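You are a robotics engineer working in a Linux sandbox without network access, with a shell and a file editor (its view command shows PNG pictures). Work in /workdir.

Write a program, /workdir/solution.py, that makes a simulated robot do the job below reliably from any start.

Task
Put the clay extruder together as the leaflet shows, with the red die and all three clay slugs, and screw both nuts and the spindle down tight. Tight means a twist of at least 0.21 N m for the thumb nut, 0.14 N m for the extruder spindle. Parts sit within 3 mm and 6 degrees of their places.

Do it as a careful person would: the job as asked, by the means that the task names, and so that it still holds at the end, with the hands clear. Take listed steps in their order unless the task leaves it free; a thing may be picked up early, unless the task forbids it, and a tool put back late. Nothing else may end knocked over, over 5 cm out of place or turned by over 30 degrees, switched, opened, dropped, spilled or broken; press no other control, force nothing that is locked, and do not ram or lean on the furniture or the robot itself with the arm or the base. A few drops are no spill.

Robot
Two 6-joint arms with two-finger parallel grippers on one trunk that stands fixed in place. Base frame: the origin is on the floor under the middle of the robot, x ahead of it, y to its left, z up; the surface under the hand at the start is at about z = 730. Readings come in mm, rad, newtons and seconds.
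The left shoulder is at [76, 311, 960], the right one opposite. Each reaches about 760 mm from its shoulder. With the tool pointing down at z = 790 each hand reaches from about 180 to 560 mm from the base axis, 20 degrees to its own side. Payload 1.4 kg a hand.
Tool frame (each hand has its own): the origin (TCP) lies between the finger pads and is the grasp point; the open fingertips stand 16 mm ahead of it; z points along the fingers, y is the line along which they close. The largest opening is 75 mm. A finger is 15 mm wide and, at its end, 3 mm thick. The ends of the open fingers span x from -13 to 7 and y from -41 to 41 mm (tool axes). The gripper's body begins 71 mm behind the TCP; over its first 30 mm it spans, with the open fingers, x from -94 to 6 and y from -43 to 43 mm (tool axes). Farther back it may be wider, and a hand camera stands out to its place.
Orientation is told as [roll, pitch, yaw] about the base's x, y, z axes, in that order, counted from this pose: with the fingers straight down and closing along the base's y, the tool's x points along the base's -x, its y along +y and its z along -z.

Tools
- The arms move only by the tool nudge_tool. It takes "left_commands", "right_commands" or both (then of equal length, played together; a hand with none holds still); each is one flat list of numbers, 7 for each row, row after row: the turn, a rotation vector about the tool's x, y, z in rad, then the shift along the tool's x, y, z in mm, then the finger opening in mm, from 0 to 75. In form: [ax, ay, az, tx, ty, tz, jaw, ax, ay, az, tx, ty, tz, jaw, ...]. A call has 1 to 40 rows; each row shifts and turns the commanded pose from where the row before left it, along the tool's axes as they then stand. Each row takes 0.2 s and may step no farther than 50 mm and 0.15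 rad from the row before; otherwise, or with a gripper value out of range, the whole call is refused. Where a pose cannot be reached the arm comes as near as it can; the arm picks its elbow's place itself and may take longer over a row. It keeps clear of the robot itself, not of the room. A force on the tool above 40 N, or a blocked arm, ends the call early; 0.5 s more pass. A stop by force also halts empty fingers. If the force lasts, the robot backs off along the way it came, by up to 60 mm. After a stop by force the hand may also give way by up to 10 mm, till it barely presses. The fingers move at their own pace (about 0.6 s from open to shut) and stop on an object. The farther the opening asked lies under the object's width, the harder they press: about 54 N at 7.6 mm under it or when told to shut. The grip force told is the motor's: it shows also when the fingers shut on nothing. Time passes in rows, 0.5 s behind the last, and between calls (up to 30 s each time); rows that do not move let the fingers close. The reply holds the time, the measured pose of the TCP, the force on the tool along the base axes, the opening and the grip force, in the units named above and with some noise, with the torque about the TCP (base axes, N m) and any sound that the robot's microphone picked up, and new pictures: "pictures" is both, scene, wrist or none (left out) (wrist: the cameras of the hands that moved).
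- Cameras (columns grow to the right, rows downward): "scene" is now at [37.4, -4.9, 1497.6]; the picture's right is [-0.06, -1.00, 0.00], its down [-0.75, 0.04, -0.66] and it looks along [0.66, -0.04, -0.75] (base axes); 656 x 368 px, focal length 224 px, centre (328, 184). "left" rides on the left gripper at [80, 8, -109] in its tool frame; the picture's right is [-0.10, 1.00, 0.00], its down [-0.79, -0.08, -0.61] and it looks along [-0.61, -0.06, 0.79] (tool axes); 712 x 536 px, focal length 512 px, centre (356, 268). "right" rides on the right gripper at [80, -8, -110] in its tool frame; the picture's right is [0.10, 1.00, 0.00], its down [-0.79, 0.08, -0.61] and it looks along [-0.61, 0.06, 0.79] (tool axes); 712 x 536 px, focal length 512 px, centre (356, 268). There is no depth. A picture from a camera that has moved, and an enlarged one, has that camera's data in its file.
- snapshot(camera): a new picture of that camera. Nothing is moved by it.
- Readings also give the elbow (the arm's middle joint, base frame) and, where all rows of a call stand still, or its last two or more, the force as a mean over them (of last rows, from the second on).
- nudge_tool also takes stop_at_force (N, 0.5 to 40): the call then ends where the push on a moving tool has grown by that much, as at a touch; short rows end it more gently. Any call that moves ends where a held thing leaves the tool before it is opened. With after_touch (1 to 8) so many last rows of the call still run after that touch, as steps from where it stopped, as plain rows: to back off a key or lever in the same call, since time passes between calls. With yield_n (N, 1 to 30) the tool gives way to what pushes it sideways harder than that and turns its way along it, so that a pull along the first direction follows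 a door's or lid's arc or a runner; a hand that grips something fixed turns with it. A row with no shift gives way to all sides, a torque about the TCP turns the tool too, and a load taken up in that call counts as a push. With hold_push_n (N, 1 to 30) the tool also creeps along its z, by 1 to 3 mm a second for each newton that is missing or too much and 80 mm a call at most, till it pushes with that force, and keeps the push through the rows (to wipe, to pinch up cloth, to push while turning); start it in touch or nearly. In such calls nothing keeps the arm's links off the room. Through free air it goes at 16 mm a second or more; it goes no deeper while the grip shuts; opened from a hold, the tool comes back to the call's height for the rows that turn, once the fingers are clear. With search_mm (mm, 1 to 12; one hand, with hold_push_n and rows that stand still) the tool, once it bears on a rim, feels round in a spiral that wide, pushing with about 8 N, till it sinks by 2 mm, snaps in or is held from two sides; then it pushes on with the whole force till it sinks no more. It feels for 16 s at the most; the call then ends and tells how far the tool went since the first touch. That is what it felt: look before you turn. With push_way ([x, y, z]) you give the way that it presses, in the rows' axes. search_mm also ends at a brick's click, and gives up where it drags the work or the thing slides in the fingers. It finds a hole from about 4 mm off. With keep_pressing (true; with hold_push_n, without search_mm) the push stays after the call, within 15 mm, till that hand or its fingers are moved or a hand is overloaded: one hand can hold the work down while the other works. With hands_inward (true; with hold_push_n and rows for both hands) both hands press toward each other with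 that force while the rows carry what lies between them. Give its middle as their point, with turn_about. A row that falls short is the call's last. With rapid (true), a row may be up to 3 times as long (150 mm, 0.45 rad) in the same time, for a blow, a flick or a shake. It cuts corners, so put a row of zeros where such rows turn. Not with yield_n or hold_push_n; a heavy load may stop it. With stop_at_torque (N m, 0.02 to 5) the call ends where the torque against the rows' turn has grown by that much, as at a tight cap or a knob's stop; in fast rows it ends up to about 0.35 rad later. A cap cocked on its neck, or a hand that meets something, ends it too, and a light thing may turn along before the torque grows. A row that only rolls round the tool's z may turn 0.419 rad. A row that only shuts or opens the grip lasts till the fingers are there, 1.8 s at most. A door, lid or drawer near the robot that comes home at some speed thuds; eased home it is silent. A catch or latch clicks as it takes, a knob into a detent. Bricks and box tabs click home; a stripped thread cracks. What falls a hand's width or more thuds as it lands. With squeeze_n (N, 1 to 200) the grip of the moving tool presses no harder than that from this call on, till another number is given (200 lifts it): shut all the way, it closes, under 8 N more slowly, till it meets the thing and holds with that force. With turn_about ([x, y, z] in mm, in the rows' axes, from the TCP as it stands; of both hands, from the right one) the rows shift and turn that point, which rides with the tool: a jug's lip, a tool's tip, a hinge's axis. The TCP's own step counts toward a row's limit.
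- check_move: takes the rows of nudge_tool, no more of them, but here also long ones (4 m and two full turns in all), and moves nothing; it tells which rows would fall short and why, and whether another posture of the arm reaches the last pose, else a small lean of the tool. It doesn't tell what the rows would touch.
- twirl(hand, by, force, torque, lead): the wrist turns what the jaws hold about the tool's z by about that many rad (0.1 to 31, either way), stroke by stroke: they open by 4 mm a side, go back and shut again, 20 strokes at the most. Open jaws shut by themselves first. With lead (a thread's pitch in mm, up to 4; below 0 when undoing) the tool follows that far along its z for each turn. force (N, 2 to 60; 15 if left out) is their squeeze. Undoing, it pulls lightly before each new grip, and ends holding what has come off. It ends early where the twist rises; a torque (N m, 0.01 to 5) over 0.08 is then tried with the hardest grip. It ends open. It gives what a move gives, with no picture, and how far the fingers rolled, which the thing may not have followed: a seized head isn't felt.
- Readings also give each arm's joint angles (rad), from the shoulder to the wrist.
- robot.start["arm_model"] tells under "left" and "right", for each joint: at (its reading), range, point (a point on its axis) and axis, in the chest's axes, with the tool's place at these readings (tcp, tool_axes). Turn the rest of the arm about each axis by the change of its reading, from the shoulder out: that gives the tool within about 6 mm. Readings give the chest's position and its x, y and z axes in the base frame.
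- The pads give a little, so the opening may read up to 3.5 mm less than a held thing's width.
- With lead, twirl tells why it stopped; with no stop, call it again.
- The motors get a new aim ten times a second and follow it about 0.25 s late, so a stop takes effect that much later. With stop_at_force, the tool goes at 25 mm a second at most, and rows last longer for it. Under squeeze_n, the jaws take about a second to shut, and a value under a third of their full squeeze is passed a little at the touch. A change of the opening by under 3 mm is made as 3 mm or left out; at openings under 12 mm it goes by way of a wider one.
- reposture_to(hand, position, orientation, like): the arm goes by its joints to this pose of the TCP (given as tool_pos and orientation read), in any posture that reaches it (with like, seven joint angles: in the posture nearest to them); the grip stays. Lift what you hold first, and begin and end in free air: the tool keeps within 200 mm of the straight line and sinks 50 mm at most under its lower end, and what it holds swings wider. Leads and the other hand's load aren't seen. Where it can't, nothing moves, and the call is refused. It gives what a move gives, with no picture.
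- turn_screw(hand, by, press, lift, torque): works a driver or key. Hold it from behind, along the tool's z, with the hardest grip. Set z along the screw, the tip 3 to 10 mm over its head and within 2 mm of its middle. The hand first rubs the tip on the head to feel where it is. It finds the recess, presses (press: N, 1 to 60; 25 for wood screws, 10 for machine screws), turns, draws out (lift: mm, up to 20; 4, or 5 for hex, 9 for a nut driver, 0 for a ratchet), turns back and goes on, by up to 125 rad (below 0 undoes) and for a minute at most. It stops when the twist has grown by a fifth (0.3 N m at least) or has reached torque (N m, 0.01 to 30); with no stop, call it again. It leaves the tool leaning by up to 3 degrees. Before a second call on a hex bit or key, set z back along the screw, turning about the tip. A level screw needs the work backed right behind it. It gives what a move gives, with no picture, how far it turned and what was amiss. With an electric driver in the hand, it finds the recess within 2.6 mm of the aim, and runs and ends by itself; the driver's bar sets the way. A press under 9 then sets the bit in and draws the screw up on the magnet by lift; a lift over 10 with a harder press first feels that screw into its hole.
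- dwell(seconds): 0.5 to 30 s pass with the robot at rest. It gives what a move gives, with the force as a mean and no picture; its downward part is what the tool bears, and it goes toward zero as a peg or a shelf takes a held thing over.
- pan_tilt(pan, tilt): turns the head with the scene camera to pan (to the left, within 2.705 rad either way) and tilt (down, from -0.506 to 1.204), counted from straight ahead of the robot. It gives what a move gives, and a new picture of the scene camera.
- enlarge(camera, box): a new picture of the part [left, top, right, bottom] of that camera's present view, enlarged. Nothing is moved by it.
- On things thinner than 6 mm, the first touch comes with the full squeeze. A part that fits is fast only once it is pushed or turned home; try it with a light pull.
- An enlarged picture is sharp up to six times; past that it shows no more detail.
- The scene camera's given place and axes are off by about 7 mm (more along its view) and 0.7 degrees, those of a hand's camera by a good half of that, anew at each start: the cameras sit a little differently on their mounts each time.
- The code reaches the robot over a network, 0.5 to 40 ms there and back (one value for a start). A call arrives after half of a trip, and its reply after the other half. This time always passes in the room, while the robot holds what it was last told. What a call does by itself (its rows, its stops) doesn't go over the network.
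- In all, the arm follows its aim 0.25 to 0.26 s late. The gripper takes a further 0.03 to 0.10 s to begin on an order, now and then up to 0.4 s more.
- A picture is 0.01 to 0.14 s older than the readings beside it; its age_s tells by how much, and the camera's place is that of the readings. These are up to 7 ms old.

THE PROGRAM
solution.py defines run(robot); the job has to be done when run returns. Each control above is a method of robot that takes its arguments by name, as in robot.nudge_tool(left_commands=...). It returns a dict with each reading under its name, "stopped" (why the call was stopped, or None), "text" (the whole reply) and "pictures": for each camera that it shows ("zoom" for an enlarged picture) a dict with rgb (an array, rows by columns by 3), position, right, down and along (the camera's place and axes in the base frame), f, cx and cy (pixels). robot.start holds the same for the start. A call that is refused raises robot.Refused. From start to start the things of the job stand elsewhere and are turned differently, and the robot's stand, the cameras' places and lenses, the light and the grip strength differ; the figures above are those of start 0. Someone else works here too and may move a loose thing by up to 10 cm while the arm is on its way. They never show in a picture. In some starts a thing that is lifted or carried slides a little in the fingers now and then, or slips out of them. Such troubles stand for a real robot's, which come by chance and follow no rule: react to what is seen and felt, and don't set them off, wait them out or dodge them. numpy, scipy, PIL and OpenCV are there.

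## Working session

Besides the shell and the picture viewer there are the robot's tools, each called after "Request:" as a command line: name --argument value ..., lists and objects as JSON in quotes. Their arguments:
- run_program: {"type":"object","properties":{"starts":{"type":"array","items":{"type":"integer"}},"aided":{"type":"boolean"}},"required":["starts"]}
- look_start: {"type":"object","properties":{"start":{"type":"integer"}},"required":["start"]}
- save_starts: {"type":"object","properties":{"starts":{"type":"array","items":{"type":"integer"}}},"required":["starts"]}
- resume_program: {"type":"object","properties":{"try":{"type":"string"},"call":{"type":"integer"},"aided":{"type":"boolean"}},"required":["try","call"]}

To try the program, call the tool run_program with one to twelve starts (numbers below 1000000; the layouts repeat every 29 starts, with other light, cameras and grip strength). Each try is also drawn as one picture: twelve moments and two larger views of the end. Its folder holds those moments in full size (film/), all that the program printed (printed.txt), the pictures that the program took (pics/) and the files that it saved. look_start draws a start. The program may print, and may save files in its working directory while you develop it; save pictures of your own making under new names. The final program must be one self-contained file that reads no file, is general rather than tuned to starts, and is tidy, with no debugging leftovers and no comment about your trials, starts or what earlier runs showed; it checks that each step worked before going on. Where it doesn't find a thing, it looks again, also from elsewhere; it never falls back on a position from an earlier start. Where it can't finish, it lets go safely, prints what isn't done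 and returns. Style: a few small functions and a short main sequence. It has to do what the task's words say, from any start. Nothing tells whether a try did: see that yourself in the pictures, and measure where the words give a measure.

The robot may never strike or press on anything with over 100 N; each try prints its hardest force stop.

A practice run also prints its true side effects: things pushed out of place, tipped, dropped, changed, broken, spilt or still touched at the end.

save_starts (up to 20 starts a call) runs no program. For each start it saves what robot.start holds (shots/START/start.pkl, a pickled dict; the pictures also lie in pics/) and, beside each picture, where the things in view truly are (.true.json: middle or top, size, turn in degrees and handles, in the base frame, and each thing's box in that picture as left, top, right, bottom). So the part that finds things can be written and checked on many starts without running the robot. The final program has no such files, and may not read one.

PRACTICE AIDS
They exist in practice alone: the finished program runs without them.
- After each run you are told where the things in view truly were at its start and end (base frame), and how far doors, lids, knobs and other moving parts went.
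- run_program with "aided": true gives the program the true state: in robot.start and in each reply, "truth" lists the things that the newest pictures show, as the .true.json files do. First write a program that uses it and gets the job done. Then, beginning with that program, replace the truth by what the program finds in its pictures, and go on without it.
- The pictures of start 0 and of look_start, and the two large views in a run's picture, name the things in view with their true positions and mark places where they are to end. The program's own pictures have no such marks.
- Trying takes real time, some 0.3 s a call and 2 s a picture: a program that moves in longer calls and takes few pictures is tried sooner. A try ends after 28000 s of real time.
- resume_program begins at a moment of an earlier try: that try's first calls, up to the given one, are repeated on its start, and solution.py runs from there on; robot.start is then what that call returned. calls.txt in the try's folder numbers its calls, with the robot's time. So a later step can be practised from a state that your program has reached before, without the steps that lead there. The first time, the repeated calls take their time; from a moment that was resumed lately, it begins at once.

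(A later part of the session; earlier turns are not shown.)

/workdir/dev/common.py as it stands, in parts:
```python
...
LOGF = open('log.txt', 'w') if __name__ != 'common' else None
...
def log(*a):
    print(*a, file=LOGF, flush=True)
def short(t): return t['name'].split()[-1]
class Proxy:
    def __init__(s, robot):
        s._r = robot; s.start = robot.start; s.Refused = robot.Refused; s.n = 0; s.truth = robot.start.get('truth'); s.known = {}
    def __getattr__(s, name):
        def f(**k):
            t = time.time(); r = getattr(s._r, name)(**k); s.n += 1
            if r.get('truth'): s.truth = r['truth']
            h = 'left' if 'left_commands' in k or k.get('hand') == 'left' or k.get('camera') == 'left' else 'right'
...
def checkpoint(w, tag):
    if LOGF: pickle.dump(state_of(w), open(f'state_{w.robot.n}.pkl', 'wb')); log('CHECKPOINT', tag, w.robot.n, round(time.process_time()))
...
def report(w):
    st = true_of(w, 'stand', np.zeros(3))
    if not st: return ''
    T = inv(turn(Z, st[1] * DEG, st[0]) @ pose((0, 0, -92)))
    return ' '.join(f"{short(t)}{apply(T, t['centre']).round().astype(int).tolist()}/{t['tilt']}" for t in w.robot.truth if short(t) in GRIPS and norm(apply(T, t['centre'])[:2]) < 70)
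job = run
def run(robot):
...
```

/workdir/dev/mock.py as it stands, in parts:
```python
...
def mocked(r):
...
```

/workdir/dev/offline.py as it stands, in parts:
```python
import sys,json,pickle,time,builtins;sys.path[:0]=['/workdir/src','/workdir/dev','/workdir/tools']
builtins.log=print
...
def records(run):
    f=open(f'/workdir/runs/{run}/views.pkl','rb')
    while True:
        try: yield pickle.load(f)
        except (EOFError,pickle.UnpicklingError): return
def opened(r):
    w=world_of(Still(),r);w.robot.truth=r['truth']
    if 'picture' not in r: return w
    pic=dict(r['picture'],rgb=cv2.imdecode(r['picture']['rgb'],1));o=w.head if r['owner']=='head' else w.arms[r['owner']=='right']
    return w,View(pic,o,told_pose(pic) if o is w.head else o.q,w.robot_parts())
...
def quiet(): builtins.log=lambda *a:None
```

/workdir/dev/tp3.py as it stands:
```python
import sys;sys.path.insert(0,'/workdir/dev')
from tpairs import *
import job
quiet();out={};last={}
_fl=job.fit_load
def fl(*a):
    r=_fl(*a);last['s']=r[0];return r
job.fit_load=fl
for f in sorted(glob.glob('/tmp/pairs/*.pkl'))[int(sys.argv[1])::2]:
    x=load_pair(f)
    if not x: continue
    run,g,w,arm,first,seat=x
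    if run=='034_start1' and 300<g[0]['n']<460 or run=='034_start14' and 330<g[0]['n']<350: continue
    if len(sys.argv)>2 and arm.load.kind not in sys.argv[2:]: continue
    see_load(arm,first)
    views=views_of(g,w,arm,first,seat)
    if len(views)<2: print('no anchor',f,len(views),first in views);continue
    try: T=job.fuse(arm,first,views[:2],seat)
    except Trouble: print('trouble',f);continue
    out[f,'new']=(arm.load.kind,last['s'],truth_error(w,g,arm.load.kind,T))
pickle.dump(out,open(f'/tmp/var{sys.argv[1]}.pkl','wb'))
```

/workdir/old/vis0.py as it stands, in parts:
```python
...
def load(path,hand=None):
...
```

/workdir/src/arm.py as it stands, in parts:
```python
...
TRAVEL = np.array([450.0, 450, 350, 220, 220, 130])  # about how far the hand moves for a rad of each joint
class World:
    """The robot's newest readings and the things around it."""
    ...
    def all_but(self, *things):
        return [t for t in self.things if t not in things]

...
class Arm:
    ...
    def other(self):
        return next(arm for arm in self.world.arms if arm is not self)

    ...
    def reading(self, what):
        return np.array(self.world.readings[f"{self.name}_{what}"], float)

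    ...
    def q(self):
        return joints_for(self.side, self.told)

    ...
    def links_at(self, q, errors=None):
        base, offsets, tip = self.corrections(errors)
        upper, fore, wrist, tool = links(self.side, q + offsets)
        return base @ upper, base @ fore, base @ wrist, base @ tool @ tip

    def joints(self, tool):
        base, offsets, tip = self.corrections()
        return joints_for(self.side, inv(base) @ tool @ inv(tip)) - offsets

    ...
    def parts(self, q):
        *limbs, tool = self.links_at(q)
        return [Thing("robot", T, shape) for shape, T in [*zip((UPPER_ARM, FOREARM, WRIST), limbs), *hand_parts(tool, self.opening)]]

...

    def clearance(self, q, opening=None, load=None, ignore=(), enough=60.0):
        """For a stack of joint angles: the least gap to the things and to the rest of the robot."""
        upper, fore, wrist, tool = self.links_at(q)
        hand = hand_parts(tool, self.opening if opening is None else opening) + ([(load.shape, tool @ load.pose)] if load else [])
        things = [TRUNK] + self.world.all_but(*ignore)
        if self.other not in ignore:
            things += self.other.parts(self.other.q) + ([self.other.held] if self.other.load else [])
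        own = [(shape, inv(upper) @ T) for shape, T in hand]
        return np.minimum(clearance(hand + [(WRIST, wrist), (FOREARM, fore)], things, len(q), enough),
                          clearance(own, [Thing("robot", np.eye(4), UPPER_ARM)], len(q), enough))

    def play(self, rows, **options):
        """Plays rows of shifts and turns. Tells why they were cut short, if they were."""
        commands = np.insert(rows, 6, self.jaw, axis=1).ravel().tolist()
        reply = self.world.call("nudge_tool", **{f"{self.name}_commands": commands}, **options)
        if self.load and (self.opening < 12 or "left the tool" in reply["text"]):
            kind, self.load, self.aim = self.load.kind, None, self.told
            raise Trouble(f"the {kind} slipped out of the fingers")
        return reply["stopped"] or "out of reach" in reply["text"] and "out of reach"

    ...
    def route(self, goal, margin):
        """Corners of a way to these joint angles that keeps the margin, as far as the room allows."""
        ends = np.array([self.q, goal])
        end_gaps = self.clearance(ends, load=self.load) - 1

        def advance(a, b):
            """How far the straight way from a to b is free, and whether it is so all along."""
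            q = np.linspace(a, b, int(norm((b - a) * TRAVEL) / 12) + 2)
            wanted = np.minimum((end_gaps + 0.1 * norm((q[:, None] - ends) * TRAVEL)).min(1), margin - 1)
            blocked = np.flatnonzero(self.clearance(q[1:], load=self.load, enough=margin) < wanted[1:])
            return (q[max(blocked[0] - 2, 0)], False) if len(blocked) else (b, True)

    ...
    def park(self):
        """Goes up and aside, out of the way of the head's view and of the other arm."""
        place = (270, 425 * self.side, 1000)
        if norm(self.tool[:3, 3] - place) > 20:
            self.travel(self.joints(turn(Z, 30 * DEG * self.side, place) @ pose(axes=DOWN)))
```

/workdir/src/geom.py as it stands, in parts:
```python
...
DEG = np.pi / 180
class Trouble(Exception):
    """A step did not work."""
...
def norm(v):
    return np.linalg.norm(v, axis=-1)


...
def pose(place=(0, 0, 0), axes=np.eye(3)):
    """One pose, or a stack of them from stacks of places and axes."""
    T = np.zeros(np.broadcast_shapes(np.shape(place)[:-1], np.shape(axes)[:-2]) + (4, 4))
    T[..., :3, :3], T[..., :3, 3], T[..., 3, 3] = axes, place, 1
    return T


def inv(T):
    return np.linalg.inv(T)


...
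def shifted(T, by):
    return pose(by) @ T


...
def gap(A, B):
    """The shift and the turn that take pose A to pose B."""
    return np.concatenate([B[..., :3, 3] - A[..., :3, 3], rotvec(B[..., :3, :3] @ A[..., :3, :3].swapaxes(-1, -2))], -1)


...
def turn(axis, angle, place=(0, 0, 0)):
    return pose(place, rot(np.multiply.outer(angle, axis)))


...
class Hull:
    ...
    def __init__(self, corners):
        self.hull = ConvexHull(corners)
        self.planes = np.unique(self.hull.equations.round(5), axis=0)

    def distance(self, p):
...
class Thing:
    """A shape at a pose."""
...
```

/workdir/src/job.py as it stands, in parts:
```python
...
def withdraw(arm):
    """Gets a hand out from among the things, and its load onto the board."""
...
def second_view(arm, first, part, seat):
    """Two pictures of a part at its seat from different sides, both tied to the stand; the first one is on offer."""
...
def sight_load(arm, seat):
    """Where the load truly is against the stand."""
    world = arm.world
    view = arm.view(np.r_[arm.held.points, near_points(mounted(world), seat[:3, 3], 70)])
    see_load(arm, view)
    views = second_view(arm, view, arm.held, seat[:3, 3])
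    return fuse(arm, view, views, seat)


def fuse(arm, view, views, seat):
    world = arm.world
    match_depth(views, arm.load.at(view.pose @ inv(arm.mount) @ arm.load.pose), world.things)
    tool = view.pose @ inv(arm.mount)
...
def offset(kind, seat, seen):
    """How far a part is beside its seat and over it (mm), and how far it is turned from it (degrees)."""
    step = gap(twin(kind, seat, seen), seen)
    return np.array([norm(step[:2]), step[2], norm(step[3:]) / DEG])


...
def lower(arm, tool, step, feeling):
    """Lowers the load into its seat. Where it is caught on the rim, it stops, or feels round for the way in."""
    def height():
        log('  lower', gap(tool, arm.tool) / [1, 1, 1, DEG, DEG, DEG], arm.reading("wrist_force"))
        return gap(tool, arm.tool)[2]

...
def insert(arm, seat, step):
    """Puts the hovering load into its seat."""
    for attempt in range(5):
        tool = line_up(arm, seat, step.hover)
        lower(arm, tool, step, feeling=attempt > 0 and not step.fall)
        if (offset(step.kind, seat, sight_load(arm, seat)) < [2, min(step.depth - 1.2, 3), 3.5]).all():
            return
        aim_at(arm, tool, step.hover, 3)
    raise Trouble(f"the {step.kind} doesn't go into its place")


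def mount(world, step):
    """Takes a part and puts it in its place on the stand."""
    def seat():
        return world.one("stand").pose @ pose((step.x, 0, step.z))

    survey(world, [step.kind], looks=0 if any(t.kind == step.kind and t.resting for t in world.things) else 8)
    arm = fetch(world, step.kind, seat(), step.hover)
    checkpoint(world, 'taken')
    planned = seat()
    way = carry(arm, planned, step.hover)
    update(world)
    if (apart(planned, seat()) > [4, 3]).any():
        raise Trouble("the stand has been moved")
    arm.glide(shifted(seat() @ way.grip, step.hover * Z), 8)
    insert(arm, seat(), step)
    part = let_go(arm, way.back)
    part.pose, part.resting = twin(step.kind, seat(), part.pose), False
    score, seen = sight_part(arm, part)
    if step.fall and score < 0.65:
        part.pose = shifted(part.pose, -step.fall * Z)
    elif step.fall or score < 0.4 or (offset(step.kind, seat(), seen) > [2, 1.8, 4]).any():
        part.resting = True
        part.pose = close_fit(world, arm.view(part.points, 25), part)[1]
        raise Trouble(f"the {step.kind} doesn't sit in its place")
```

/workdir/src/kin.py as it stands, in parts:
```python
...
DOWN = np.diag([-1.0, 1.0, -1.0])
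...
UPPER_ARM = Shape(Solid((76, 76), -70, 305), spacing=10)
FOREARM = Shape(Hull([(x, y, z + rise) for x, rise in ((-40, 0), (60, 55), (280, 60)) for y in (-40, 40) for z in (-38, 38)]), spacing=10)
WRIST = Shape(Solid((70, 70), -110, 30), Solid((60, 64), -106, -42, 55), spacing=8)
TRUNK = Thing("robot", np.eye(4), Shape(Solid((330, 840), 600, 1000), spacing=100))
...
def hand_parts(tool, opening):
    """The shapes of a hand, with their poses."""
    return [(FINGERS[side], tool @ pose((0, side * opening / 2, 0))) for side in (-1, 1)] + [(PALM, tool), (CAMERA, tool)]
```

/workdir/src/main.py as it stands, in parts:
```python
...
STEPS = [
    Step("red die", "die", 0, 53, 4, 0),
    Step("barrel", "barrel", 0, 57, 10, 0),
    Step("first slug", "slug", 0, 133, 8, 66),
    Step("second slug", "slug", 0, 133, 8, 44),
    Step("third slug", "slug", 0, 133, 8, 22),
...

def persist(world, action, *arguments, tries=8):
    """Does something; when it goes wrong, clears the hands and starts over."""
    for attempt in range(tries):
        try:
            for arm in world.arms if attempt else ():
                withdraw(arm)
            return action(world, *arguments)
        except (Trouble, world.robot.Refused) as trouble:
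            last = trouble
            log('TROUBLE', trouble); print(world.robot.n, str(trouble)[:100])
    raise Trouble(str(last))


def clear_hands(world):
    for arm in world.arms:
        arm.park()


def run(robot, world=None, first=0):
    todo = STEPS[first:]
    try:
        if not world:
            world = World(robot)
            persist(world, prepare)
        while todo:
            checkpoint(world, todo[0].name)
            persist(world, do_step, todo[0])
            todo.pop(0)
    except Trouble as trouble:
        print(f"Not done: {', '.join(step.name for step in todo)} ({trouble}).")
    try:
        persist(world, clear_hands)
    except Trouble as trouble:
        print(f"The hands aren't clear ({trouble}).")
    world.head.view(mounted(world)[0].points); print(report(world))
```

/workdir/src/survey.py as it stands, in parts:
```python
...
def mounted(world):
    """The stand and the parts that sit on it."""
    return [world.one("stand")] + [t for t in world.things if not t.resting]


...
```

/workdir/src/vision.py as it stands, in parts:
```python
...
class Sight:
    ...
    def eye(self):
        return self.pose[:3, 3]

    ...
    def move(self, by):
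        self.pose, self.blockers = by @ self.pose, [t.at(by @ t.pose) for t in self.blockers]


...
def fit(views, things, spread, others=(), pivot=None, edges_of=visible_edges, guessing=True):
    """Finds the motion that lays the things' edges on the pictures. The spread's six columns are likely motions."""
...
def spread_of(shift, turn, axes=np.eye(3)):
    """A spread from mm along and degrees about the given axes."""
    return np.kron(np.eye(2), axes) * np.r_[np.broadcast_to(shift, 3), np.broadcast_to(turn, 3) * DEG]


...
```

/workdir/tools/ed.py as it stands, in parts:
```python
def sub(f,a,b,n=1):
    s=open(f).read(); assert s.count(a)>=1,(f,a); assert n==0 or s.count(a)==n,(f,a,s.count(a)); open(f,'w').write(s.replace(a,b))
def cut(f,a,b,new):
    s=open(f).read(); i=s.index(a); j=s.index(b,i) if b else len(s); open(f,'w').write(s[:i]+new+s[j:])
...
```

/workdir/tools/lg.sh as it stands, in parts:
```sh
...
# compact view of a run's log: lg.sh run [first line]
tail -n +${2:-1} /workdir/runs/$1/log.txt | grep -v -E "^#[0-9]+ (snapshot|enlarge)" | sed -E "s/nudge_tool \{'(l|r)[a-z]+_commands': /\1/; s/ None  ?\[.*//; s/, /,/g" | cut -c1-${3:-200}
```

```bash
cd /workdir; cat dev/offline.py; cat > /tmp/track.py <<'E'
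import sys;sys.path.insert(0,'/workdir/dev')
from offline import *
run,kind=sys.argv[1:3];last={}
for r in records(run):
    for t in r['truth'] or []:
        if kind in t['name'] or kind=='all':
            key=t['name'];v=(t['centre'],t['yaw'],t['tilt'])
            same=[x for x in last.get(key,[]) if norm(np.subtract(x[0],v[0]))<2.5 and abs(x[1]-v[1])<4]
            if not same: print(r['n'],r['by'],key,v);last.setdefault(key,[]).append(v)
E
OMP_NUM_THREADS=1 python /tmp/track.py 036_start55 spindle
```

```text
import sys,json,pickle,time,builtins;sys.path[:0]=['/workdir/src','/workdir/dev','/workdir/tools']
builtins.log=print
import common
from common import *
builtins.versus=versus;builtins.true_of=true_of;builtins.checkpoint=lambda *a:None;builtins.show=show;builtins.true_off=true_off
from dv import draw,tile
class Still:
    start=None;truth=None
def records(run):
    f=open(f'/workdir/runs/{run}/views.pkl','rb')
    while True:
        try: yield pickle.load(f)
        except (EOFError,pickle.UnpicklingError): return
def opened(r):
    w=world_of(Still(),r);w.robot.truth=r['truth']
    if 'picture' not in r: return w
    pic=dict(r['picture'],rgb=cv2.imdecode(r['picture']['rgb'],1));o=w.head if r['owner']=='head' else w.arms[r['owner']=='right']
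    return w,View(pic,o,told_pose(pic) if o is w.head else o.q,w.robot_parts())
def at(run,n): return opened(next(r for r in records(run) if r['n']>=n))
def state(run,n): return opened(pickle.load(open(f'/workdir/runs/{run}/state_{n}.pkl','rb')))
def quiet(): builtins.log=lambda *a:None
10 update extruder spindle ([526.0, -250.0, 757.0], 8.0, 78)
71 grasp extruder spindle ([525.0, -244.0, 757.0], 66.0, 78)
```

```bash
cd /workdir; for s in 37 39 41 45 46 48 49 50 52 56 60; do echo == $s; grep -n -B3 TROUBLE runs/036_start$s/log.txt | cut -c1-220 | grep -v "^--"; done; grep -c "stop_at_force" runs/036_start37/log.txt; grep -h "stop_at_force" runs/036_*/log.txt | grep -v " None " | cut -c1-260 | head -20
```

```text
== 37
690-#307 nudge_tool {'right_commands': 4} t=428.2 [296.9, 5.5, 814.8] F[0.0, -0.5, 1.0] M[0.0, 0.01, -0.01] o=35.7 g=0.0 None  [2.2s]
691-#308 enlarge right [1.0s]
692-  close piston -0.08,0.24,42 -0.03,0.28,32 -0.11,0.21,93 -0.06,0.32,32 -0.03,0.30,56 -0.12,0.22,68 -0.12,0.21,72 -0.06,0.32,15 -0.11,0.27,6
693:TROUBLE the piston isn't where it was
== 39
== 41
== 45
== 46
== 48
== 49
955-  miss [ 0.32  0.05 -0.43]
956-#423 nudge_tool {'right_commands': 1, 'squeeze_n': 30} t=551.4 [536.9, -178.6, 764.7] F[-1.0, 1.0, 0.3] M[0.07, 0.01, 0.02] o=28.8 g=25.8 None  [2.3s]
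957-#424 nudge_tool {'right_commands': 6} t=553.2 [536.9, -179.0, 788.7] F[-1.5, -0.1, -0.6] M[0.03, -0.04, -0.01] o=6.9 g=0.0 stopped in row 6 (right hand): the held thing left the tool; the commanded pose is now the me
958:TROUBLE the nut slipped out of the fingers
== 50
1613-  load 0.81 [  0.01  -1.    -0.08 -12.53  -0.56   2.69]
1614-  held spindle [ 437.8 -297.7  782.7] tilt 86 TRUE d[-4.2 -4.7  3.7] tilt 86
1615-CHECKPOINT taken 789 307
1616:TROUBLE the spindle can't be put there with this grip
== 52
== 56
== 60
45
#404 nudge_tool {'right_commands': 11, 'stop_at_force': 9.0} t=539.0 [420.0, 75.1, 953.3] F[-0.2, -0.9, -0.8] M[0.18, -0.01, -0.02] o=29.8 g=37.8 stopped in row 5 (right hand): the force on the tool changed by as much as was asked; the commanded pose now lies 
#616 nudge_tool {'left_commands': 5, 'stop_at_force': 9.0} t=894.3 [414.7, 16.0, 945.6] F[-2.0, 1.4, -0.6] M[-0.04, -0.07, -0.01] o=29.1 g=27.9 stopped in row 5 (left hand): the force on the tool changed by as much as was asked; the commanded pose now lies on 
#391 nudge_tool {'right_commands': 6, 'stop_at_force': 9.0} t=570.6 [513.6, -97.5, 934.6] F[-1.6, -1.4, 2.8] M[0.06, -0.01, 0.03] o=28.9 g=26.5 stopped in row 6 (right hand): the force on the tool changed by as much as was asked; the commanded pose now lies on
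#378 nudge_tool {'right_commands': 6, 'stop_at_force': 9.0} t=478.9 [431.1, -4.3, 958.8] F[-0.5, -0.9, -2.3] M[-0.01, -0.11, 0.02] o=30.0 g=34.6 stopped in row 6 (right hand): the force on the tool changed by as much as was asked; the commanded pose now lies o
#463 nudge_tool {'right_commands': 6, 'stop_at_force': 9.0} t=597.7 [376.5, -1.5, 958.8] F[-0.1, -0.6, 0.0] M[-0.01, 0.0, 0.02] o=29.1 g=27.1 stopped in row 6 (right hand): the force on the tool changed by as much as was asked; the commanded pose now lies on t
#471 nudge_tool {'right_commands': 6, 'stop_at_force': 9.0} t=610.5 [375.9, -0.9, 958.5] F[-0.4, -0.4, 3.0] M[-0.03, 0.03, -0.01] o=29.1 g=26.3 stopped in row 6 (right hand): the force on the tool changed by as much as was asked; the commanded pose now lies on
#397 nudge_tool {'right_commands': 5, 'stop_at_force': 9.0} t=524.0 [473.0, 62.7, 950.1] F[-0.1, 0.1, -1.5] M[0.13, 0.03, -0.03] o=29.9 g=34.6 stopped in row 5 (right hand): the force on the tool changed by as much as was asked; the commanded pose now lies on 
#399 nudge_tool {'right_commands': 11, 'stop_at_force': 9.0} t=533.3 [470.5, 61.2, 942.6] F[-1.6, -1.4, -1.9] M[-0.03, 0.06, 0.04] o=29.9 g=34.6 stopped in row 6 (right hand): the force on the tool changed by as much as was asked; the commanded pose now lies o
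#464 nudge_tool {'left_commands': 6, 'stop_at_force': 9.0} t=623.4 [466.6, 118.9, 949.8] F[-1.7, 0.5, 1.6] M[-0.08, -0.08, -0.03] o=28.9 g=27.1 stopped in row 6 (left hand): the force on the tool changed by as much as was asked; the commanded pose now lies on 
```

```bash
cd /workdir; for f in runs/036_*/log.txt; do grep -H -n -B2 -A9 "stop_at_force.*stopped in row" $f | grep -E "load2|lower|stopped in|hold_push" | sed -E "s/runs.036_//; s/log.txt//; s/nudge_tool//; s/stopped in row ([0-9]+).*/STOP \1/; s/ stand \(.*//" | cut -c1-190; done
```

```text
start37/-885-  lower [ 0.64  0.53 22.28  0.32 -0.18 -0.13] [ 0.   0.1 -3.2]
start37/-886-  lower [ 0.64  0.53 22.28  0.32 -0.18 -0.13] [ 0.   0.1 -3.2]
start37/:887:#404  {'right_commands': 11, 'stop_at_force': 9.0} t=539.0 [420.0, 75.1, 953.3] F[-0.2, -0.9, -0.8] M[0.18, -0.01, -0.02] o=29.8 g=37.8 STOP 5
start37/-888-  lower [-0.94  2.19 20.48  1.1   0.64  0.12] [-0.2 -0.9 -0.8]
start37/-896-  load2 0.95 [-0.06 -0.14  0.07  0.07 -0.02  0.1 ] OFF [ 1.43 22.74  1.38] TRUE [ 2.   1.  22.9] yaw -92.0 tilt 1
start37/-1274-  lower [ 0.   -0.23  3.78 -0.26 -0.13  0.27] [-0.3 -0.3 -0.1]
start37/:1275:#616  {'left_commands': 5, 'stop_at_force': 9.0} t=894.3 [414.7, 16.0, 945.6] F[-2.0, 1.4, -0.6] M[-0.04, -0.07, -0.01] o=29.1 g=27.9 STOP 5
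start37/-1276-  lower [ 1.66  0.76  0.61 -0.11 -0.33 -0.15] [-2.   1.4 -0.6]
start37/-1277-  lower [ 1.66  0.76  0.61 -0.11 -0.33 -0.15] [-2.   1.4 -0.6]
start37/-1278-  lower [ 1.66  0.76  0.61 -0.11 -0.33 -0.15] [-2.   1.4 -0.6]
start41/-933-  lower [0.32 0.08 4.24 0.17 0.01 0.06] [-0.5  0.6  0. ]
start41/:934:#391  {'right_commands': 6, 'stop_at_force': 9.0} t=570.6 [513.6, -97.5, 934.6] F[-1.6, -1.4, 2.8] M[0.06, -0.01, 0.03] o=28.9 g=26.5 STOP 6
start41/-935-  lower [ 0.21  0.12 -1.    0.1  -0.26 -0.06] [-1.6 -1.4  2.8]
start41/-936-  lower [ 0.21  0.12 -1.    0.1  -0.26 -0.06] [-1.6 -1.4  2.8]
start41/-937-  lower [ 0.21  0.12 -1.    0.1  -0.26 -0.06] [-1.6 -1.4  2.8]
start49/-855-  lower [ 0.3   0.06 26.76 -0.09  0.06 -0.09] [-0.1 -0.4 -4.2]
start49/:856:#378  {'right_commands': 6, 'stop_at_force': 9.0} t=478.9 [431.1, -4.3, 958.8] F[-0.5, -0.9, -2.3] M[-0.01, -0.11, 0.02] o=30.0 g=34.6 STOP 6
start49/-857-  lower [ 2.4   1.03 23.03 -0.08 -0.71 -0.22] [-0.5 -0.9 -2.3]
start49/-858-  lower [ 2.4   1.03 23.03 -0.08 -0.71 -0.22] [-0.5 -0.9 -2.3]
start49/-859-  lower [ 2.4   1.03 23.03 -0.08 -0.71 -0.22] [-0.5 -0.9 -2.3]
start49/-1030-  lower [-0.01  0.23  4.96 -0.2  -0.01  0.05] [0.1 1.3 0.2]
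start49/:1031:#463  {'right_commands': 6, 'stop_at_force': 9.0} t=597.7 [376.5, -1.5, 958.8] F[-0.1, -0.6, 0.0] M[-0.01, 0.0, 0.02] o=29.1 g=27.1 STOP 6
start49/-1032-  lower [-0.77  0.42  3.01 -0.04 -0.17  0.11] [-0.1 -0.6  0. ]
start49/-1033-  lower [-0.77  0.42  3.01 -0.04 -0.17  0.11] [-0.1 -0.6  0. ]
start49/-1034-  lower [-0.77  0.42  3.01 -0.04 -0.17  0.11] [-0.1 -0.6  0. ]
start49/-1052-  lower [-0.33 -0.61  4.98 -0.2   0.04  0.15] [ 0.6  0.4 -0.3]
start49/:1053:#471  {'right_commands': 6, 'stop_at_force': 9.0} t=610.5 [375.9, -0.9, 958.5] F[-0.4, -0.4, 3.0] M[-0.03, 0.03, -0.01] o=29.1 g=26.3 STOP 6
start49/-1054-  lower [-0.97  0.04  1.53 -0.14 -0.15  0.13] [-0.4 -0.4  3. ]
start49/-1055-#472  {'right_commands': 2, 'hold_push_n': 5, 'search_mm': 3, 'push_way': [0.7359034261780092, 0.023693189936343645, 0.6766718407692965]} t=617.3 [375.1, -2.8, 957.1] F[-1.3, -
start49/-1056-  lower [-1.57 -1.6  -0.32  1.7  -1.7   0.3 ] [-1.3 -0.8  2. ]
start49/-1057-  lower [-1.57 -1.6  -0.32  1.7  -1.7   0.3 ] [-1.3 -0.8  2. ]
start50/-899-  lower [-0.27 -0.09 25.48 -0.4  -0.01  0.08] [-1.   0.5 -4.3]
start50/:900:#397  {'right_commands': 5, 'stop_at_force': 9.0} t=524.0 [473.0, 62.7, 950.1] F[-0.1, 0.1, -1.5] M[0.13, 0.03, -0.03] o=29.9 g=34.6 STOP 5
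start50/-901-  lower [ 0.74  1.2  23.32  0.41 -0.16  0.15] [-0.1  0.1 -1.5]
start50/-902-#398  {'right_commands': 2, 'hold_push_n': 5, 'search_mm': 3, 'push_way': [0.6691021539463422, 0.02452017364722303, 0.7427658235734025]} t=531.5 [470.8, 61.2, 944.7] F[-0.7, 0.6
start50/-903-  lower [-1.46 -0.36 17.86  0.71 -0.54 -0.07] [-0.7  0.6 -0.3]
start50/:904:#399  {'right_commands': 11, 'stop_at_force': 9.0} t=533.3 [470.5, 61.2, 942.6] F[-1.6, -1.4, -1.9] M[-0.03, 0.06, 0.04] o=29.9 g=34.6 STOP 6
start50/-905-  lower [-1.75 -0.38 15.7   1.23 -0.83 -0.18] [-1.6 -1.4 -1.9]
start50/-913-  load2 0.92 [ 0.26 -0.12 -0.42  0.35  0.08 -0.24] OFF [ 0.43 16.63  7.78] TRUE [ 1.  -1.  16.9] yaw -91.0 tilt 8
start50/-1042-  lower [ 0.35  0.12  5.39 -0.09 -0.15  0.02] [ 1.9 -1.1  0.9]
start50/:1043:#464  {'left_commands': 6, 'stop_at_force': 9.0} t=623.4 [466.6, 118.9, 949.8] F[-1.7, 0.5, 1.6] M[-0.08, -0.08, -0.03] o=28.9 g=27.1 STOP 6
start50/-1044-  lower [ 0.13 -0.01 -0.49  0.18 -0.14 -0.06] [-1.7  0.5  1.6]
start50/-1045-  lower [ 0.13 -0.01 -0.49  0.18 -0.14 -0.06] [-1.7  0.5  1.6]
start50/-1046-  lower [ 0.13 -0.01 -0.49  0.18 -0.14 -0.06] [-1.7  0.5  1.6]
```

```bash
cd /workdir; sed -n 1575,1680p runs/036_start50/log.txt | grep -v -E "^#[0-9]+ (snapshot|enlarge)|follow" | sed -E "s/nudge_tool \{'(l|r)[a-z]+_commands': /\1/; s/ None  ?\[.*//; s/, /,/g" | cut -c1-180 | head -60
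```

```text
FETCH spindle [ 439.2 -295.7  749.2] tilt 87 TRUE d[-3.8 -2.7 -0.8] tilt 86 right 0.65 55.0 pitch -80 roll 0 False
#773 r1} t=1163.3 [274.0,-425.7,999.2] F[0.8,-0.6,0.9] M[0.01,-0.02,0.0] o=59.9 g=0.0
#774 r13} t=1166.4 [398.8,-318.5,812.6] F[0.3,-0.2,-0.4] M[0.04,0.0,-0.02] o=59.9 g=0.1
  close spindle 0.48,0.81,85
  seen spindle [ 438.4 -297.2  753.6] tilt 85 TRUE d[-4.6 -4.2  3.6] tilt 86 shift [-0.87 -1.46  4.42] [3.58 1.75] moved []
#783 r4} t=1169.6 [406.8,-321.1,775.1] F[-0.8,-0.1,0.8] M[0.02,-0.03,-0.01] o=59.9 g=0.0
#784 r3} t=1170.7 [411.3,-321.6,765.2] F[-1.0,-0.3,0.7] M[0.04,-0.03,0.03] o=59.9 g=0.1
#785 r1} t=1171.4 [411.5,-322.2,764.8] F[-0.2,0.0,0.6] M[-0.02,0.0,0.0] o=59.9 g=0.1
#786 r1} t=1172.2 [410.3,-322.4,763.8] F[0.5,0.2,-0.3] M[0.01,0.0,-0.01] o=59.9 g=0.0
  miss [0.22 0.34 0.66]
#787 r1,'squeeze_n': 200} t=1173.6 [410.3,-322.4,763.8] F[0.1,0.8,-0.2] M[0.01,0.01,-0.02] o=44.9 g=56.9
#788 r6} t=1175.3 [409.7,-322.9,793.3] F[0.4,0.2,-2.3] M[-0.02,-0.02,-0.02] o=44.9 g=56.6
  load 0.81 [  0.01  -1.    -0.08 -12.53  -0.56   2.69]
  held spindle [ 437.8 -297.7  782.7] tilt 86 TRUE d[-4.2 -4.7  3.7] tilt 86
CHECKPOINT taken 789 307
TROUBLE the spindle can't be put there with this grip
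#790 r9} t=1178.4 [540.2,-167.0,818.5] F[-0.7,-0.9,0.0] M[-0.01,0.0,-0.02] o=44.9 g=56.5
  load 0.85 [ 0.   -0.52  0.35  0.15  0.17  0.31]
#792 r4} t=1180.0 [542.7,-168.9,788.5] F[-0.4,-0.6,-0.3] M[0.01,0.01,-0.03] o=44.9 g=57.3
#793 r6} t=1181.7 [544.9,-166.7,775.8] F[-1.9,0.1,2.9] M[0.04,0.03,0.04] o=44.9 g=56.5
#794 r1} t=1183.7 [545.3,-167.0,776.6] F[-0.7,0.0,0.3] M[0.04,-0.02,-0.01] o=50.9 g=0.0
#795 r5} t=1185.2 [527.8,-164.3,796.2] F[0.3,0.3,-0.1] M[0.01,0.02,0.04] o=50.9 g=0.0
#796 r20} t=1189.7 [273.9,-427.2,1000.3] F[-0.5,0.0,-0.4] M[0.01,0.03,0.02] o=50.9 g=0.1
FETCH spindle [ 548.3 -128.5  759.3] tilt 78 TRUE d[-5.7 -1.5  2.3] tilt 78 right 1.01 55.0 pitch 45 roll 0 False
#804 r1} t=1192.5 [273.9,-426.4,1000.6] F[0.5,-0.6,-1.3] M[-0.01,-0.01,0.04] o=58.9 g=0.0
#805 r16} t=1196.3 [528.7,-200.1,819.3] F[0.1,0.0,0.1] M[-0.03,-0.02,0.03] o=58.9 g=0.1
  close spindle 0.46,0.85,78
  seen spindle [ 549.1 -130.2  760. ] tilt 78 TRUE d[-4.9 -3.2  3. ] tilt 78 shift [ 0.82 -1.7   0.78] [1.94 0.47] moved []
#814 r4} t=1199.2 [539.2,-180.8,786.8] F[-1.4,0.1,0.5] M[0.03,0.0,0.02] o=58.9 g=0.1
#815 r4} t=1200.5 [545.3,-173.5,778.2] F[-1.4,0.4,0.3] M[-0.02,-0.01,-0.03] o=58.9 g=0.0
  miss [ 0.19  0.5  -0.42]
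#816 r1,'squeeze_n': 200} t=1202.0 [546.3,-173.3,778.2] F[-0.1,-0.7,2.2] M[-0.02,0.03,0.0] o=44.2 g=57.7
#817 r6} t=1203.7 [545.7,-173.5,805.7] F[1.3,0.6,-1.8] M[0.01,-0.01,0.03] o=44.2 g=56.7
  load 0.81 [ 1.17 -0.78  0.64  1.17  0.35  0.48]
  held spindle [ 549.  -129.1  787. ] tilt 77 TRUE d[-5.  -2.1  4. ] tilt 77
CHECKPOINT taken 818 312
#819 r28} t=1210.2 [465.4,60.0,1065.9] F[-1.3,-1.4,-1.8] M[0.02,-0.01,0.03] o=44.2 g=57.1
  load 0.86 [-0.07  0.14  0.13 -0.19 -0.12 -0.03]
```

```bash
cd /workdir; cat tools/build.py tools/ed.py; grep -h -o "heard[^|]*" runs/03[3-6]_*/log.txt | sed -E 's/ \[.*//' | sort | uniq -c; cat > /tmp/fin.py <<'E'
import sys,glob;sys.path.insert(0,'/workdir/dev')
from offline import *
quiet()
for d in sorted(glob.glob('/workdir/runs/03[4-6]_*')):
    run=d.split('/')[-1];last=None
    for r in records(run): last=r
    if not last or last['owner']!='head': continue
    w,v=opened(last);g=mounted(w)
    if len(g)<11: continue
    f=fit([v],g,spread_of([3,3,1],[.2,.2,3]),w.all_but(*g))
    for t in g: t.pose=f.move@t.pose
    out=[]
    for t in g:
        e=fit([v],[t],spread_of(1,[1,1,20 if t.kind=='spindle' else 1]),w.all_but(t))
        out.append(f"{t.kind[:3]} {e.score:.2f}/{e.length:.0f}")
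    print(run,f'{f.score:.2f}',' '.join(o for o in out if not o.endswith('/0')),flush=True)
E
OMP_NUM_THREADS=1 python /tmp/fin.py
```

```text
import sys,re
"""build.py main.py [final]: concatenates the modules into solution.py"""
import os
order=['geom','kin','vision','arm','calib','survey','plan','job','screw','main']
out=[]
names=[f'/workdir/src/{n}.py' for n in order if os.path.exists(f'/workdir/src/{n}.py')]+sys.argv[1:]
for n in names:
    s=re.sub(r'^from \w+ import \*\n','',open(n).read(),flags=re.M).strip('\n')
    out.append(s)
open('/workdir/solution.py','w').write('\n\n\n'.join(out)+'\n')
compile(open('/workdir/solution.py').read(),'solution.py','exec');print('built',sum(o.count('\n')+3 for o in out),'lines')
def sub(f,a,b,n=1):
    s=open(f).read(); assert s.count(a)>=1,(f,a); assert n==0 or s.count(a)==n,(f,a,s.count(a)); open(f,'w').write(s.replace(a,b))
def cut(f,a,b,new):
    s=open(f).read(); i=s.index(a); j=s.index(b,i) if b else len(s); open(f,'w').write(s[:i]+new+s[j:])
V,G,S,A,P,J,M,W,C,K=(f'/workdir/src/{n}.py' for n in 'vision geom survey arm plan job main screw calib kin'.split())
      1 heard: thud
034_start24 0.79 sta 0.85/1092 bar 0.92/281 pis 0.81/26 yok 0.93/439 nut 0.70/117 nut 0.81/124 spi 0.85/159
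034_start4 0.72 sta 0.86/1142 bar 0.76/280 pis 0.58/18 yok 0.91/447 nut 0.67/99 nut 0.76/117 spi 0.52/90
034_start5 0.74 sta 0.88/1176 bar 0.85/323 pis 0.87/20 yok 0.89/420 nut 0.71/97 nut 0.69/95 spi 0.94/62
034_start7 0.70 sta 0.83/1103 bar 0.83/328 pis 0.49/18 yok 0.87/439 nut 0.69/109 nut 0.74/99 spi 0.53/70
035_start1 0.74 sta 0.84/1004 bar 0.85/268 pis 0.81/29 yok 0.91/432 nut 0.91/89 nut 0.80/117 spi 0.87/167
035_start25 0.73 sta 0.79/908 bar 0.86/187 pis 0.81/29 yok 0.89/424 nut 0.80/117 nut 0.77/64 spi 0.84/187
035_start29 0.76 sta 0.87/1190 bar 0.84/306 pis 0.74/20 yok 0.90/445 nut 0.65/97 nut 0.66/101 spi 0.75/64
035_start32 0.72 sta 0.82/1093 bar 0.82/331 pis 0.38/23 yok 0.90/438 nut 0.81/117 nut 0.68/99 spi 0.61/81
035_start35 0.76 sta 0.88/951 bar 0.92/305 pis 0.75/46 yok 0.83/427 nut 0.80/117 spi 0.91/212
035_start38 0.74 sta 0.85/1200 bar 0.81/332 pis 0.58/26 yok 0.91/418 nut 0.69/97 nut 0.73/117 spi 0.96/65
035_start40 0.65 sta 0.83/945 bar 0.86/290 pis 0.95/36 yok 0.90/412 nut 0.78/117 spi 0.75/219
035_start42 0.78 sta 0.85/906 bar 0.87/253 pis 0.79/23 yok 0.90/440 nut 0.82/61 nut 0.76/117 spi 0.88/199
035_start43 0.67 sta 0.83/1097 bar 0.82/263 pis 0.61/18 yok 0.92/442 nut 0.70/117 nut 0.72/95 spi 0.63/70
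035_start44 0.76 sta 0.86/1097 bar 0.91/284 pis 0.69/15 yok 0.89/438 nut 0.70/91 nut 0.62/95 spi 0.50/65
035_start47 0.74 sta 0.87/1176 bar 0.78/344 pis 0.60/20 yok 0.90/421 nut 0.66/95 nut 0.73/117 spi 0.60/65
036_start37 0.74 sta 0.84/1130 bar 0.88/294 pis 0.69/18 yok 0.92/444 nut 0.68/97 nut 0.70/117 spi 0.59/74
036_start39 0.76 sta 0.89/1176 bar 0.81/348 pis 0.60/20 yok 0.92/418 nut 0.69/101 nut 0.69/97 spi 0.56/64
036_start41 0.76 sta 0.87/1179 bar 0.84/333 pis 0.54/23 yok 0.90/424 nut 0.76/111 nut 0.66/97 spi 0.92/59
036_start45 0.71 sta 0.86/1108 bar 0.88/318 pis 0.73/20 yok 0.91/442 nut 0.81/105 nut 0.73/107 spi 0.97/65
036_start46 0.69 sta 0.77/907 bar 0.49/200 pis 0.67/29 yok 0.90/419 nut 0.77/117 nut 0.78/66 spi 0.91/189
036_start48 0.74 sta 0.85/1155 bar 0.83/340 pis 0.62/18 yok 0.93/430 nut 0.62/95 nut 0.72/95 spi 0.53/64
036_start49 0.73 sta 0.86/936 bar 0.89/336 pis 0.79/46 yok 0.90/402 nut 0.77/117 spi 0.85/220
036_start50 0.74 sta 0.87/1200 bar 0.87/322 pis 0.57/18 yok 0.92/427 nut 0.70/97 nut 0.67/107 spi 0.91/62
036_start52 0.76 sta 0.89/1170 bar 0.78/315 pis 0.76/18 yok 0.92/421 nut 0.62/91 nut 0.72/117 spi 0.93/65
036_start56 0.67 sta 0.81/886 bar 0.84/324 pis 0.86/33 yok 0.76/451 nut 0.84/117 nut 0.64/27 spi 0.76/187
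036_start60 0.74 sta 0.88/1182 bar 0.87/327 pis 0.58/23 yok 0.89/420 nut 0.71/95 nut 0.76/113 spi 0.96/59
```

```bash
cd /workdir; cp -r src old/src_036; PYTHONPATH=tools python - <<'E'
from ed import *
sub(G,'''        self.planes = np.unique(self.hull.equations.round(5), axis=0)
''','''        box = np.c_[np.r_[np.eye(3), -np.eye(3)], np.r_[-self.hull.max_bound, self.hull.min_bound]]  # for distances beyond sharp edges
        self.planes = np.unique(np.r_[self.hull.equations, box].round(5), axis=0)
''')
cut(A,'    def clearance(self, q, opening','    def play(','''    def gaps(self, q, opening=None, load=None, ignore=(), enough=60.0):
        """For a stack of joint angles: the least gap to the things, and the least one to the rest of the robot."""
        upper, fore, wrist, tool = self.links_at(q)
        hand = hand_parts(tool, self.opening if opening is None else opening) + ([(load.shape, tool @ load.pose)] if load else [])
        moving, robot = hand + [(WRIST, wrist), (FOREARM, fore)], [TRUNK]
        if self.other not in ignore:
            robot += self.other.parts(self.other.q) + ([self.other.held] if self.other.load else [])
        own = clearance([(shape, inv(upper) @ T) for shape, T in hand], [Thing("robot", np.eye(4), UPPER_ARM)], len(q), enough)
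        return np.c_[clearance(moving, self.world.all_but(*ignore), len(q), enough), np.minimum(clearance(moving, robot, len(q), enough), own)]

    def clearance(self, q, opening=None, **options):
        return self.gaps(q, opening, **options).min(1)

''')
sub(A,'end_gaps = self.clearance(ends, load=self.load) - 1','end_gaps = self.gaps(ends, load=self.load) - 1')
sub(A,'''            wanted = np.minimum((end_gaps + 0.1 * norm((q[:, None] - ends) * TRAVEL)).min(1), margin - 1)
            blocked = np.flatnonzero(self.clearance(q[1:], load=self.load, enough=margin) < wanted[1:])
''','''            wanted = np.minimum((end_gaps + 0.1 * norm((q[1:, None] - ends) * TRAVEL)[..., None]).min(1), margin - 1)
            blocked = np.flatnonzero((self.gaps(q[1:], load=self.load, enough=margin) < wanted).any(1))
''')
sub(J,"< [2, min(step.depth - 1.2, 3), 3.5]","< [3, min(step.depth - 1.2, 3), 3.5]")
sub(J,'''    if step.fall and score < 0.65:
        part.pose = shifted(part.pose, -step.fall * Z)
    elif step.fall or score < 0.4 or (offset(step.kind, seat(), seen) > [2, 1.8, 4]).any():
''','''    off = offset(step.kind, seat(), seen)
    if step.fall and (score < 0.65 or off[1] < -4):
        part.pose = shifted(part.pose, -step.fall * Z)
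    elif step.fall or score < 0.4 or (off > [3, 1.8, 4]).any():
''')
sub(J,'''        height()
        if norm(gap''','''        log('  lower', gap(tool, arm.tool) / [1, 1, 1, DEG, DEG, DEG], arm.reading("wrist_force"))
        if norm(gap''')
sub(J,'''    views = second_view(arm, view, arm.held, seat[:3, 3])
    return fuse(arm, view, views, seat)


def fuse(arm, view, views, seat):
    world = arm.world
''','''    return compare_views(arm, view, second_view(arm, view, arm.held, seat[:3, 3]), seat)


def compare_views(arm, view, views, seat):
    """Where two pictures that are tied to the stand show the load. The arm's own picture may be one of them."""
    world = arm.world
''')
cut(M,'def persist(',None,'''def persist(world, action, *arguments, tries=8):
    """Does something; when it goes wrong, frees the hands and starts over."""
    for attempt in range(tries):
        try:
            for arm in world.arms if attempt else ():
                withdraw(arm)
            return action(world, *arguments)
        except (Trouble, ValueError, world.robot.Refused) as trouble:
            log('TROUBLE', trouble)
            reason = str(trouble)
    raise Trouble(reason)


def clear_hands(world):
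    for arm in world.arms:
        withdraw(arm)
    for arm in world.arms:
        arm.park()


def check(world):
    """Makes sure that the barrel and the yoke, which hold all the rest, are still in their places."""
    group = mounted(world)
    view = world.head.view(np.concatenate([part.points for part in group]))
    view.move(inv(fit([view], group, spread_of([3, 3, 1], [0.2, 0.2, 3]), world.all_but(*group)).move))
    for part in group:
        if part.kind in ("barrel", "yoke") and fit([view], [part], spread_of(1, 1), world.all_but(part)).score < 0.6:
            raise Trouble(f"the {part.kind} doesn't show in its place any more")


def run(robot):
    world, todo = World(robot), list(STEPS)
    try:
        persist(world, prepare)
        while todo:
            checkpoint(world, todo[0].name)
            persist(world, do_step, todo[0])
            todo.pop(0)
    except Trouble as trouble:
        print(f"Not done: {', '.join(step.name for step in todo)} ({trouble}).")
    try:
        persist(world, clear_hands)
        if not todo:
            check(world)
            print("The extruder is put together and screwed tight.")
    except Trouble as trouble:
        print(f"Not done: {trouble}.")
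''')
f='/workdir/dev/common.py'
sub(f,'''    print(*a, file=LOGF, flush=True)
''','''    print(*a, file=LOGF, flush=True)
    if a and a[0] == 'TROUBLE':
        print(WORLDS[-1].robot.n, str(a[1])[:100])
        if not isinstance(a[1], Trouble): print(traceback.format_exc(), file=LOGF, flush=True)
WORLDS = []
_winit = World.__init__
def _keep(s, robot): _winit(s, robot); WORLDS[:] = [s]
World.__init__ = _keep
''')
cut(f,'job = run',None,'''whole = run
def job(robot, world=None, first=0):
    if world:
        for step in STEPS[first:]:
            checkpoint(world, step.name); persist(world, do_step, step)
        persist(world, clear_hands); check(world)
    else: whole(robot)
    print(report(WORLDS[-1]))
def run(robot):
    p = Proxy(robot)
    try: (main if 'main' in globals() else job)(p)
    except Exception: print(traceback.format_exc()[-900:])
''')
E
sed -i 's/job\.fuse/job.compare_views/; s/\bfuse(/compare_views(/' dev/tp3.py; grep -n "clearance(" src/*.py | cut -c1-170; python tools/build.py dev/common.py; cat dev/mock.py | head -60; cat dev/dry.py
```

```text
src/arm.py:41:def clearance(parts, things, count, enough=60.0):
src/arm.py:164:        own = clearance([(shape, inv(upper) @ T) for shape, T in hand], [Thing("robot", np.eye(4), UPPER_ARM)], len(q), enough)
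src/arm.py:165:        return np.c_[clearance(moving, self.world.all_but(*ignore), len(q), enough), np.minimum(clearance(moving, robot, len(q), enough), own)]
src/arm.py:167:    def clearance(self, q, opening=None, **options):
src/calib.py:96:    return q[arm.clearance(q, OPEN, enough=margin) >= margin]
src/job.py:190:        gaps = arm.clearance(path, load=arm.load, enough=20)
src/job.py:195:    if arm.clearance(arm.q[None], load=arm.load, enough=20)[0] < 15:
src/plan.py:57:        gaps = arm.clearance(q, opening, ignore=ignore, enough=18.0)
src/plan.py:115:    gaps = clearance([(shape, rests)], standing(world.all_but(*ignore)), count)
src/screw.py:54:        free[free] = arm.clearance(q[free], opening, ignore=[part, arm.other], enough=10) > 2
src/screw.py:55:        free[free] = clearance([(PALM, low[free]), (CAMERA, low[free])], arm.world.things, free.sum(), 12) > 10
built 2060 lines
"""a kinematic stand-in for the robot, to smoke-test code paths on recorded states"""
import sys;sys.path.insert(0,'/workdir/dev')
from offline import *
def mocked(r):
    w,v=opened(r);pic=dict(r['picture'],rgb=cv2.imdecode(r['picture']['rgb'],1))
    w.picture=lambda camera,box:pic
    def call(control,**k):
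        for a in w.arms:
            if (c:=k.get(a.name+'_commands')):
                T=a.told
                for row in np.reshape(c,(-1,7)): T=T@pose(row[3:6],rot(row[:3]))
                w.readings[a.name+'_tool_pos']=T[:3,3];w.readings[a.name+'_orientation']=Rotation.from_matrix(T[:3,:3]@inv(DOWN)).as_euler('xyz')
                if row[6] or not a.load: w.readings[a.name+'_opening']=row[6]
                print('   move',a.name,len(c)//7,T[:3,3].round(),row[6])
        return dict(stopped=None,text='')
    w.call=call
    return w,v
import sys;sys.path.insert(0,'/workdir/dev')
from scenes import *
for n in map(int,sys.argv[1:]):
    f=f'/tmp/world{n}.pkl';w,v=scene(n)
    if not os.path.exists(f):
        Search(w,v).find_board();s=Search(w,v)
        for k in LOOKS: s.find(k)
        pickle.dump([(t.kind,t.pose) for t in w.things],open(f,'wb'));print(n,'found:',__import__('tsurvey').compare(w))
    w.things=[Thing(*t) for t in pickle.load(open(f,'rb'))];w.things.append(Thing('wall',pose((500,w.one('board').middle[1]-740,0))))
    out=f'{n:2d}';t0=time.process_time()
    for st in STEPS:
        seat=w.one('stand').pose@pose((st.x,0,st.z));parts=[t for t in w.things if t.kind==st.kind and t.resting]
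        if not parts: out+=f' {st.kind} MISSING';w.things.append(Thing(st.kind,shifted(seat,-st.fall*Z),resting=False));continue
        c=choose([t for p in parts for t in takes(w,p)],seat,st.hover);out+=f' {st.kind[:3]} {c.arm.name[0] if c.arm else "-"}{c.merit:.1f}'
        if c.merit<.4:
            m,c2,rest=max((choose_relay(w,p,seat,st.hover) for p in parts),key=lambda f:f[0]);out+=f'(RELAY {m:.1f})'
            c=c2 or c
        w.things.remove(c.part or parts[0]);p=Thing(st.kind,shifted(seat,-st.fall*Z),resting=False);w.things.append(p)
        if st.kind in THREADS:
            try: a=longest_arc(w,p,shifted(p.pose,-THREADS[st.kind].length*Z));out+=f'[{a.arm.name[0]}{4*len(a.yaws)-4}]'
            except Trouble: out+='[NO ARC]'
            p.pose=shifted(p.pose,-THREADS[st.kind].length*Z)
    print(out,f'{time.process_time()-t0:.0f}s',flush=True)
```

```bash
cd /workdir; cat > /tmp/t46.py <<'E'
import sys,glob;sys.path.insert(0,'/workdir/dev')
from mock import *
quiet()
rs=[r for r in records('036_start46') if r['n']>1050]
r=rs[-2];print(r['n'],r['by'])
w,v=mocked(r)
for a in w.arms: print(a.name,a.gaps(a.q[None]))
for a in w.arms:
    goal=a.joints(turn(Z, 30 * DEG * a.side, (270, 425 * a.side, 1000)) @ pose(axes=DOWN))
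    c=a.route(goal,20);q=np.concatenate([np.linspace(x,y,30) for x,y in zip(c,c[1:])]);g=a.gaps(q);print(a.name,len(c),g.min(0),g[:12,0])
    a.park()
for d in sorted(glob.glob('/workdir/runs/03[5-6]_*')):
    run=d.split('/')[-1];last=None
    for r in records(run): last=r
    if not last or last['owner']!='head': continue
    w,v=mocked(last)
    if len(mounted(w))<11: continue
    try: check(w);print(run,'ok',end='; ')
    except Trouble as t: print(run,t,end='; ')
E
OMP_NUM_THREADS=1 python /tmp/t46.py
```

```text
1065 second_view
left [[33.95 41.97]]
right [[60.   39.98]]
left 3 [31.24 41.97] [33.95 34.39 33.93 32.47 31.24 31.87 32.57 33.33 34.18 35.13 36.21 36.87]
   move left 22 [273. 430. 999.] 58.0
right 2 [60. 60.] [60. 60. 60. 60. 60. 60. 60. 60. 60. 60. 60. 60.]
   move right 18 [ 273. -424.  997.] 75.0
035_start1 ok; 035_start25 ok; 035_start29 ok; 035_start32 ok; 035_start35 ok; 035_start38 ok; 035_start40 ok; 035_start42 ok; 035_start43 ok; 035_start44 ok; 035_start47 ok; 036_start37 ok; 036_start39 ok; 036_start41 ok; 036_start45 ok; 036_start46 the barrel doesn't show in its place any more; 036_start48 ok; 036_start49 ok; 036_start50 ok; 036_start52 ok; 036_start56 ok; 036_start60 ok; 
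```

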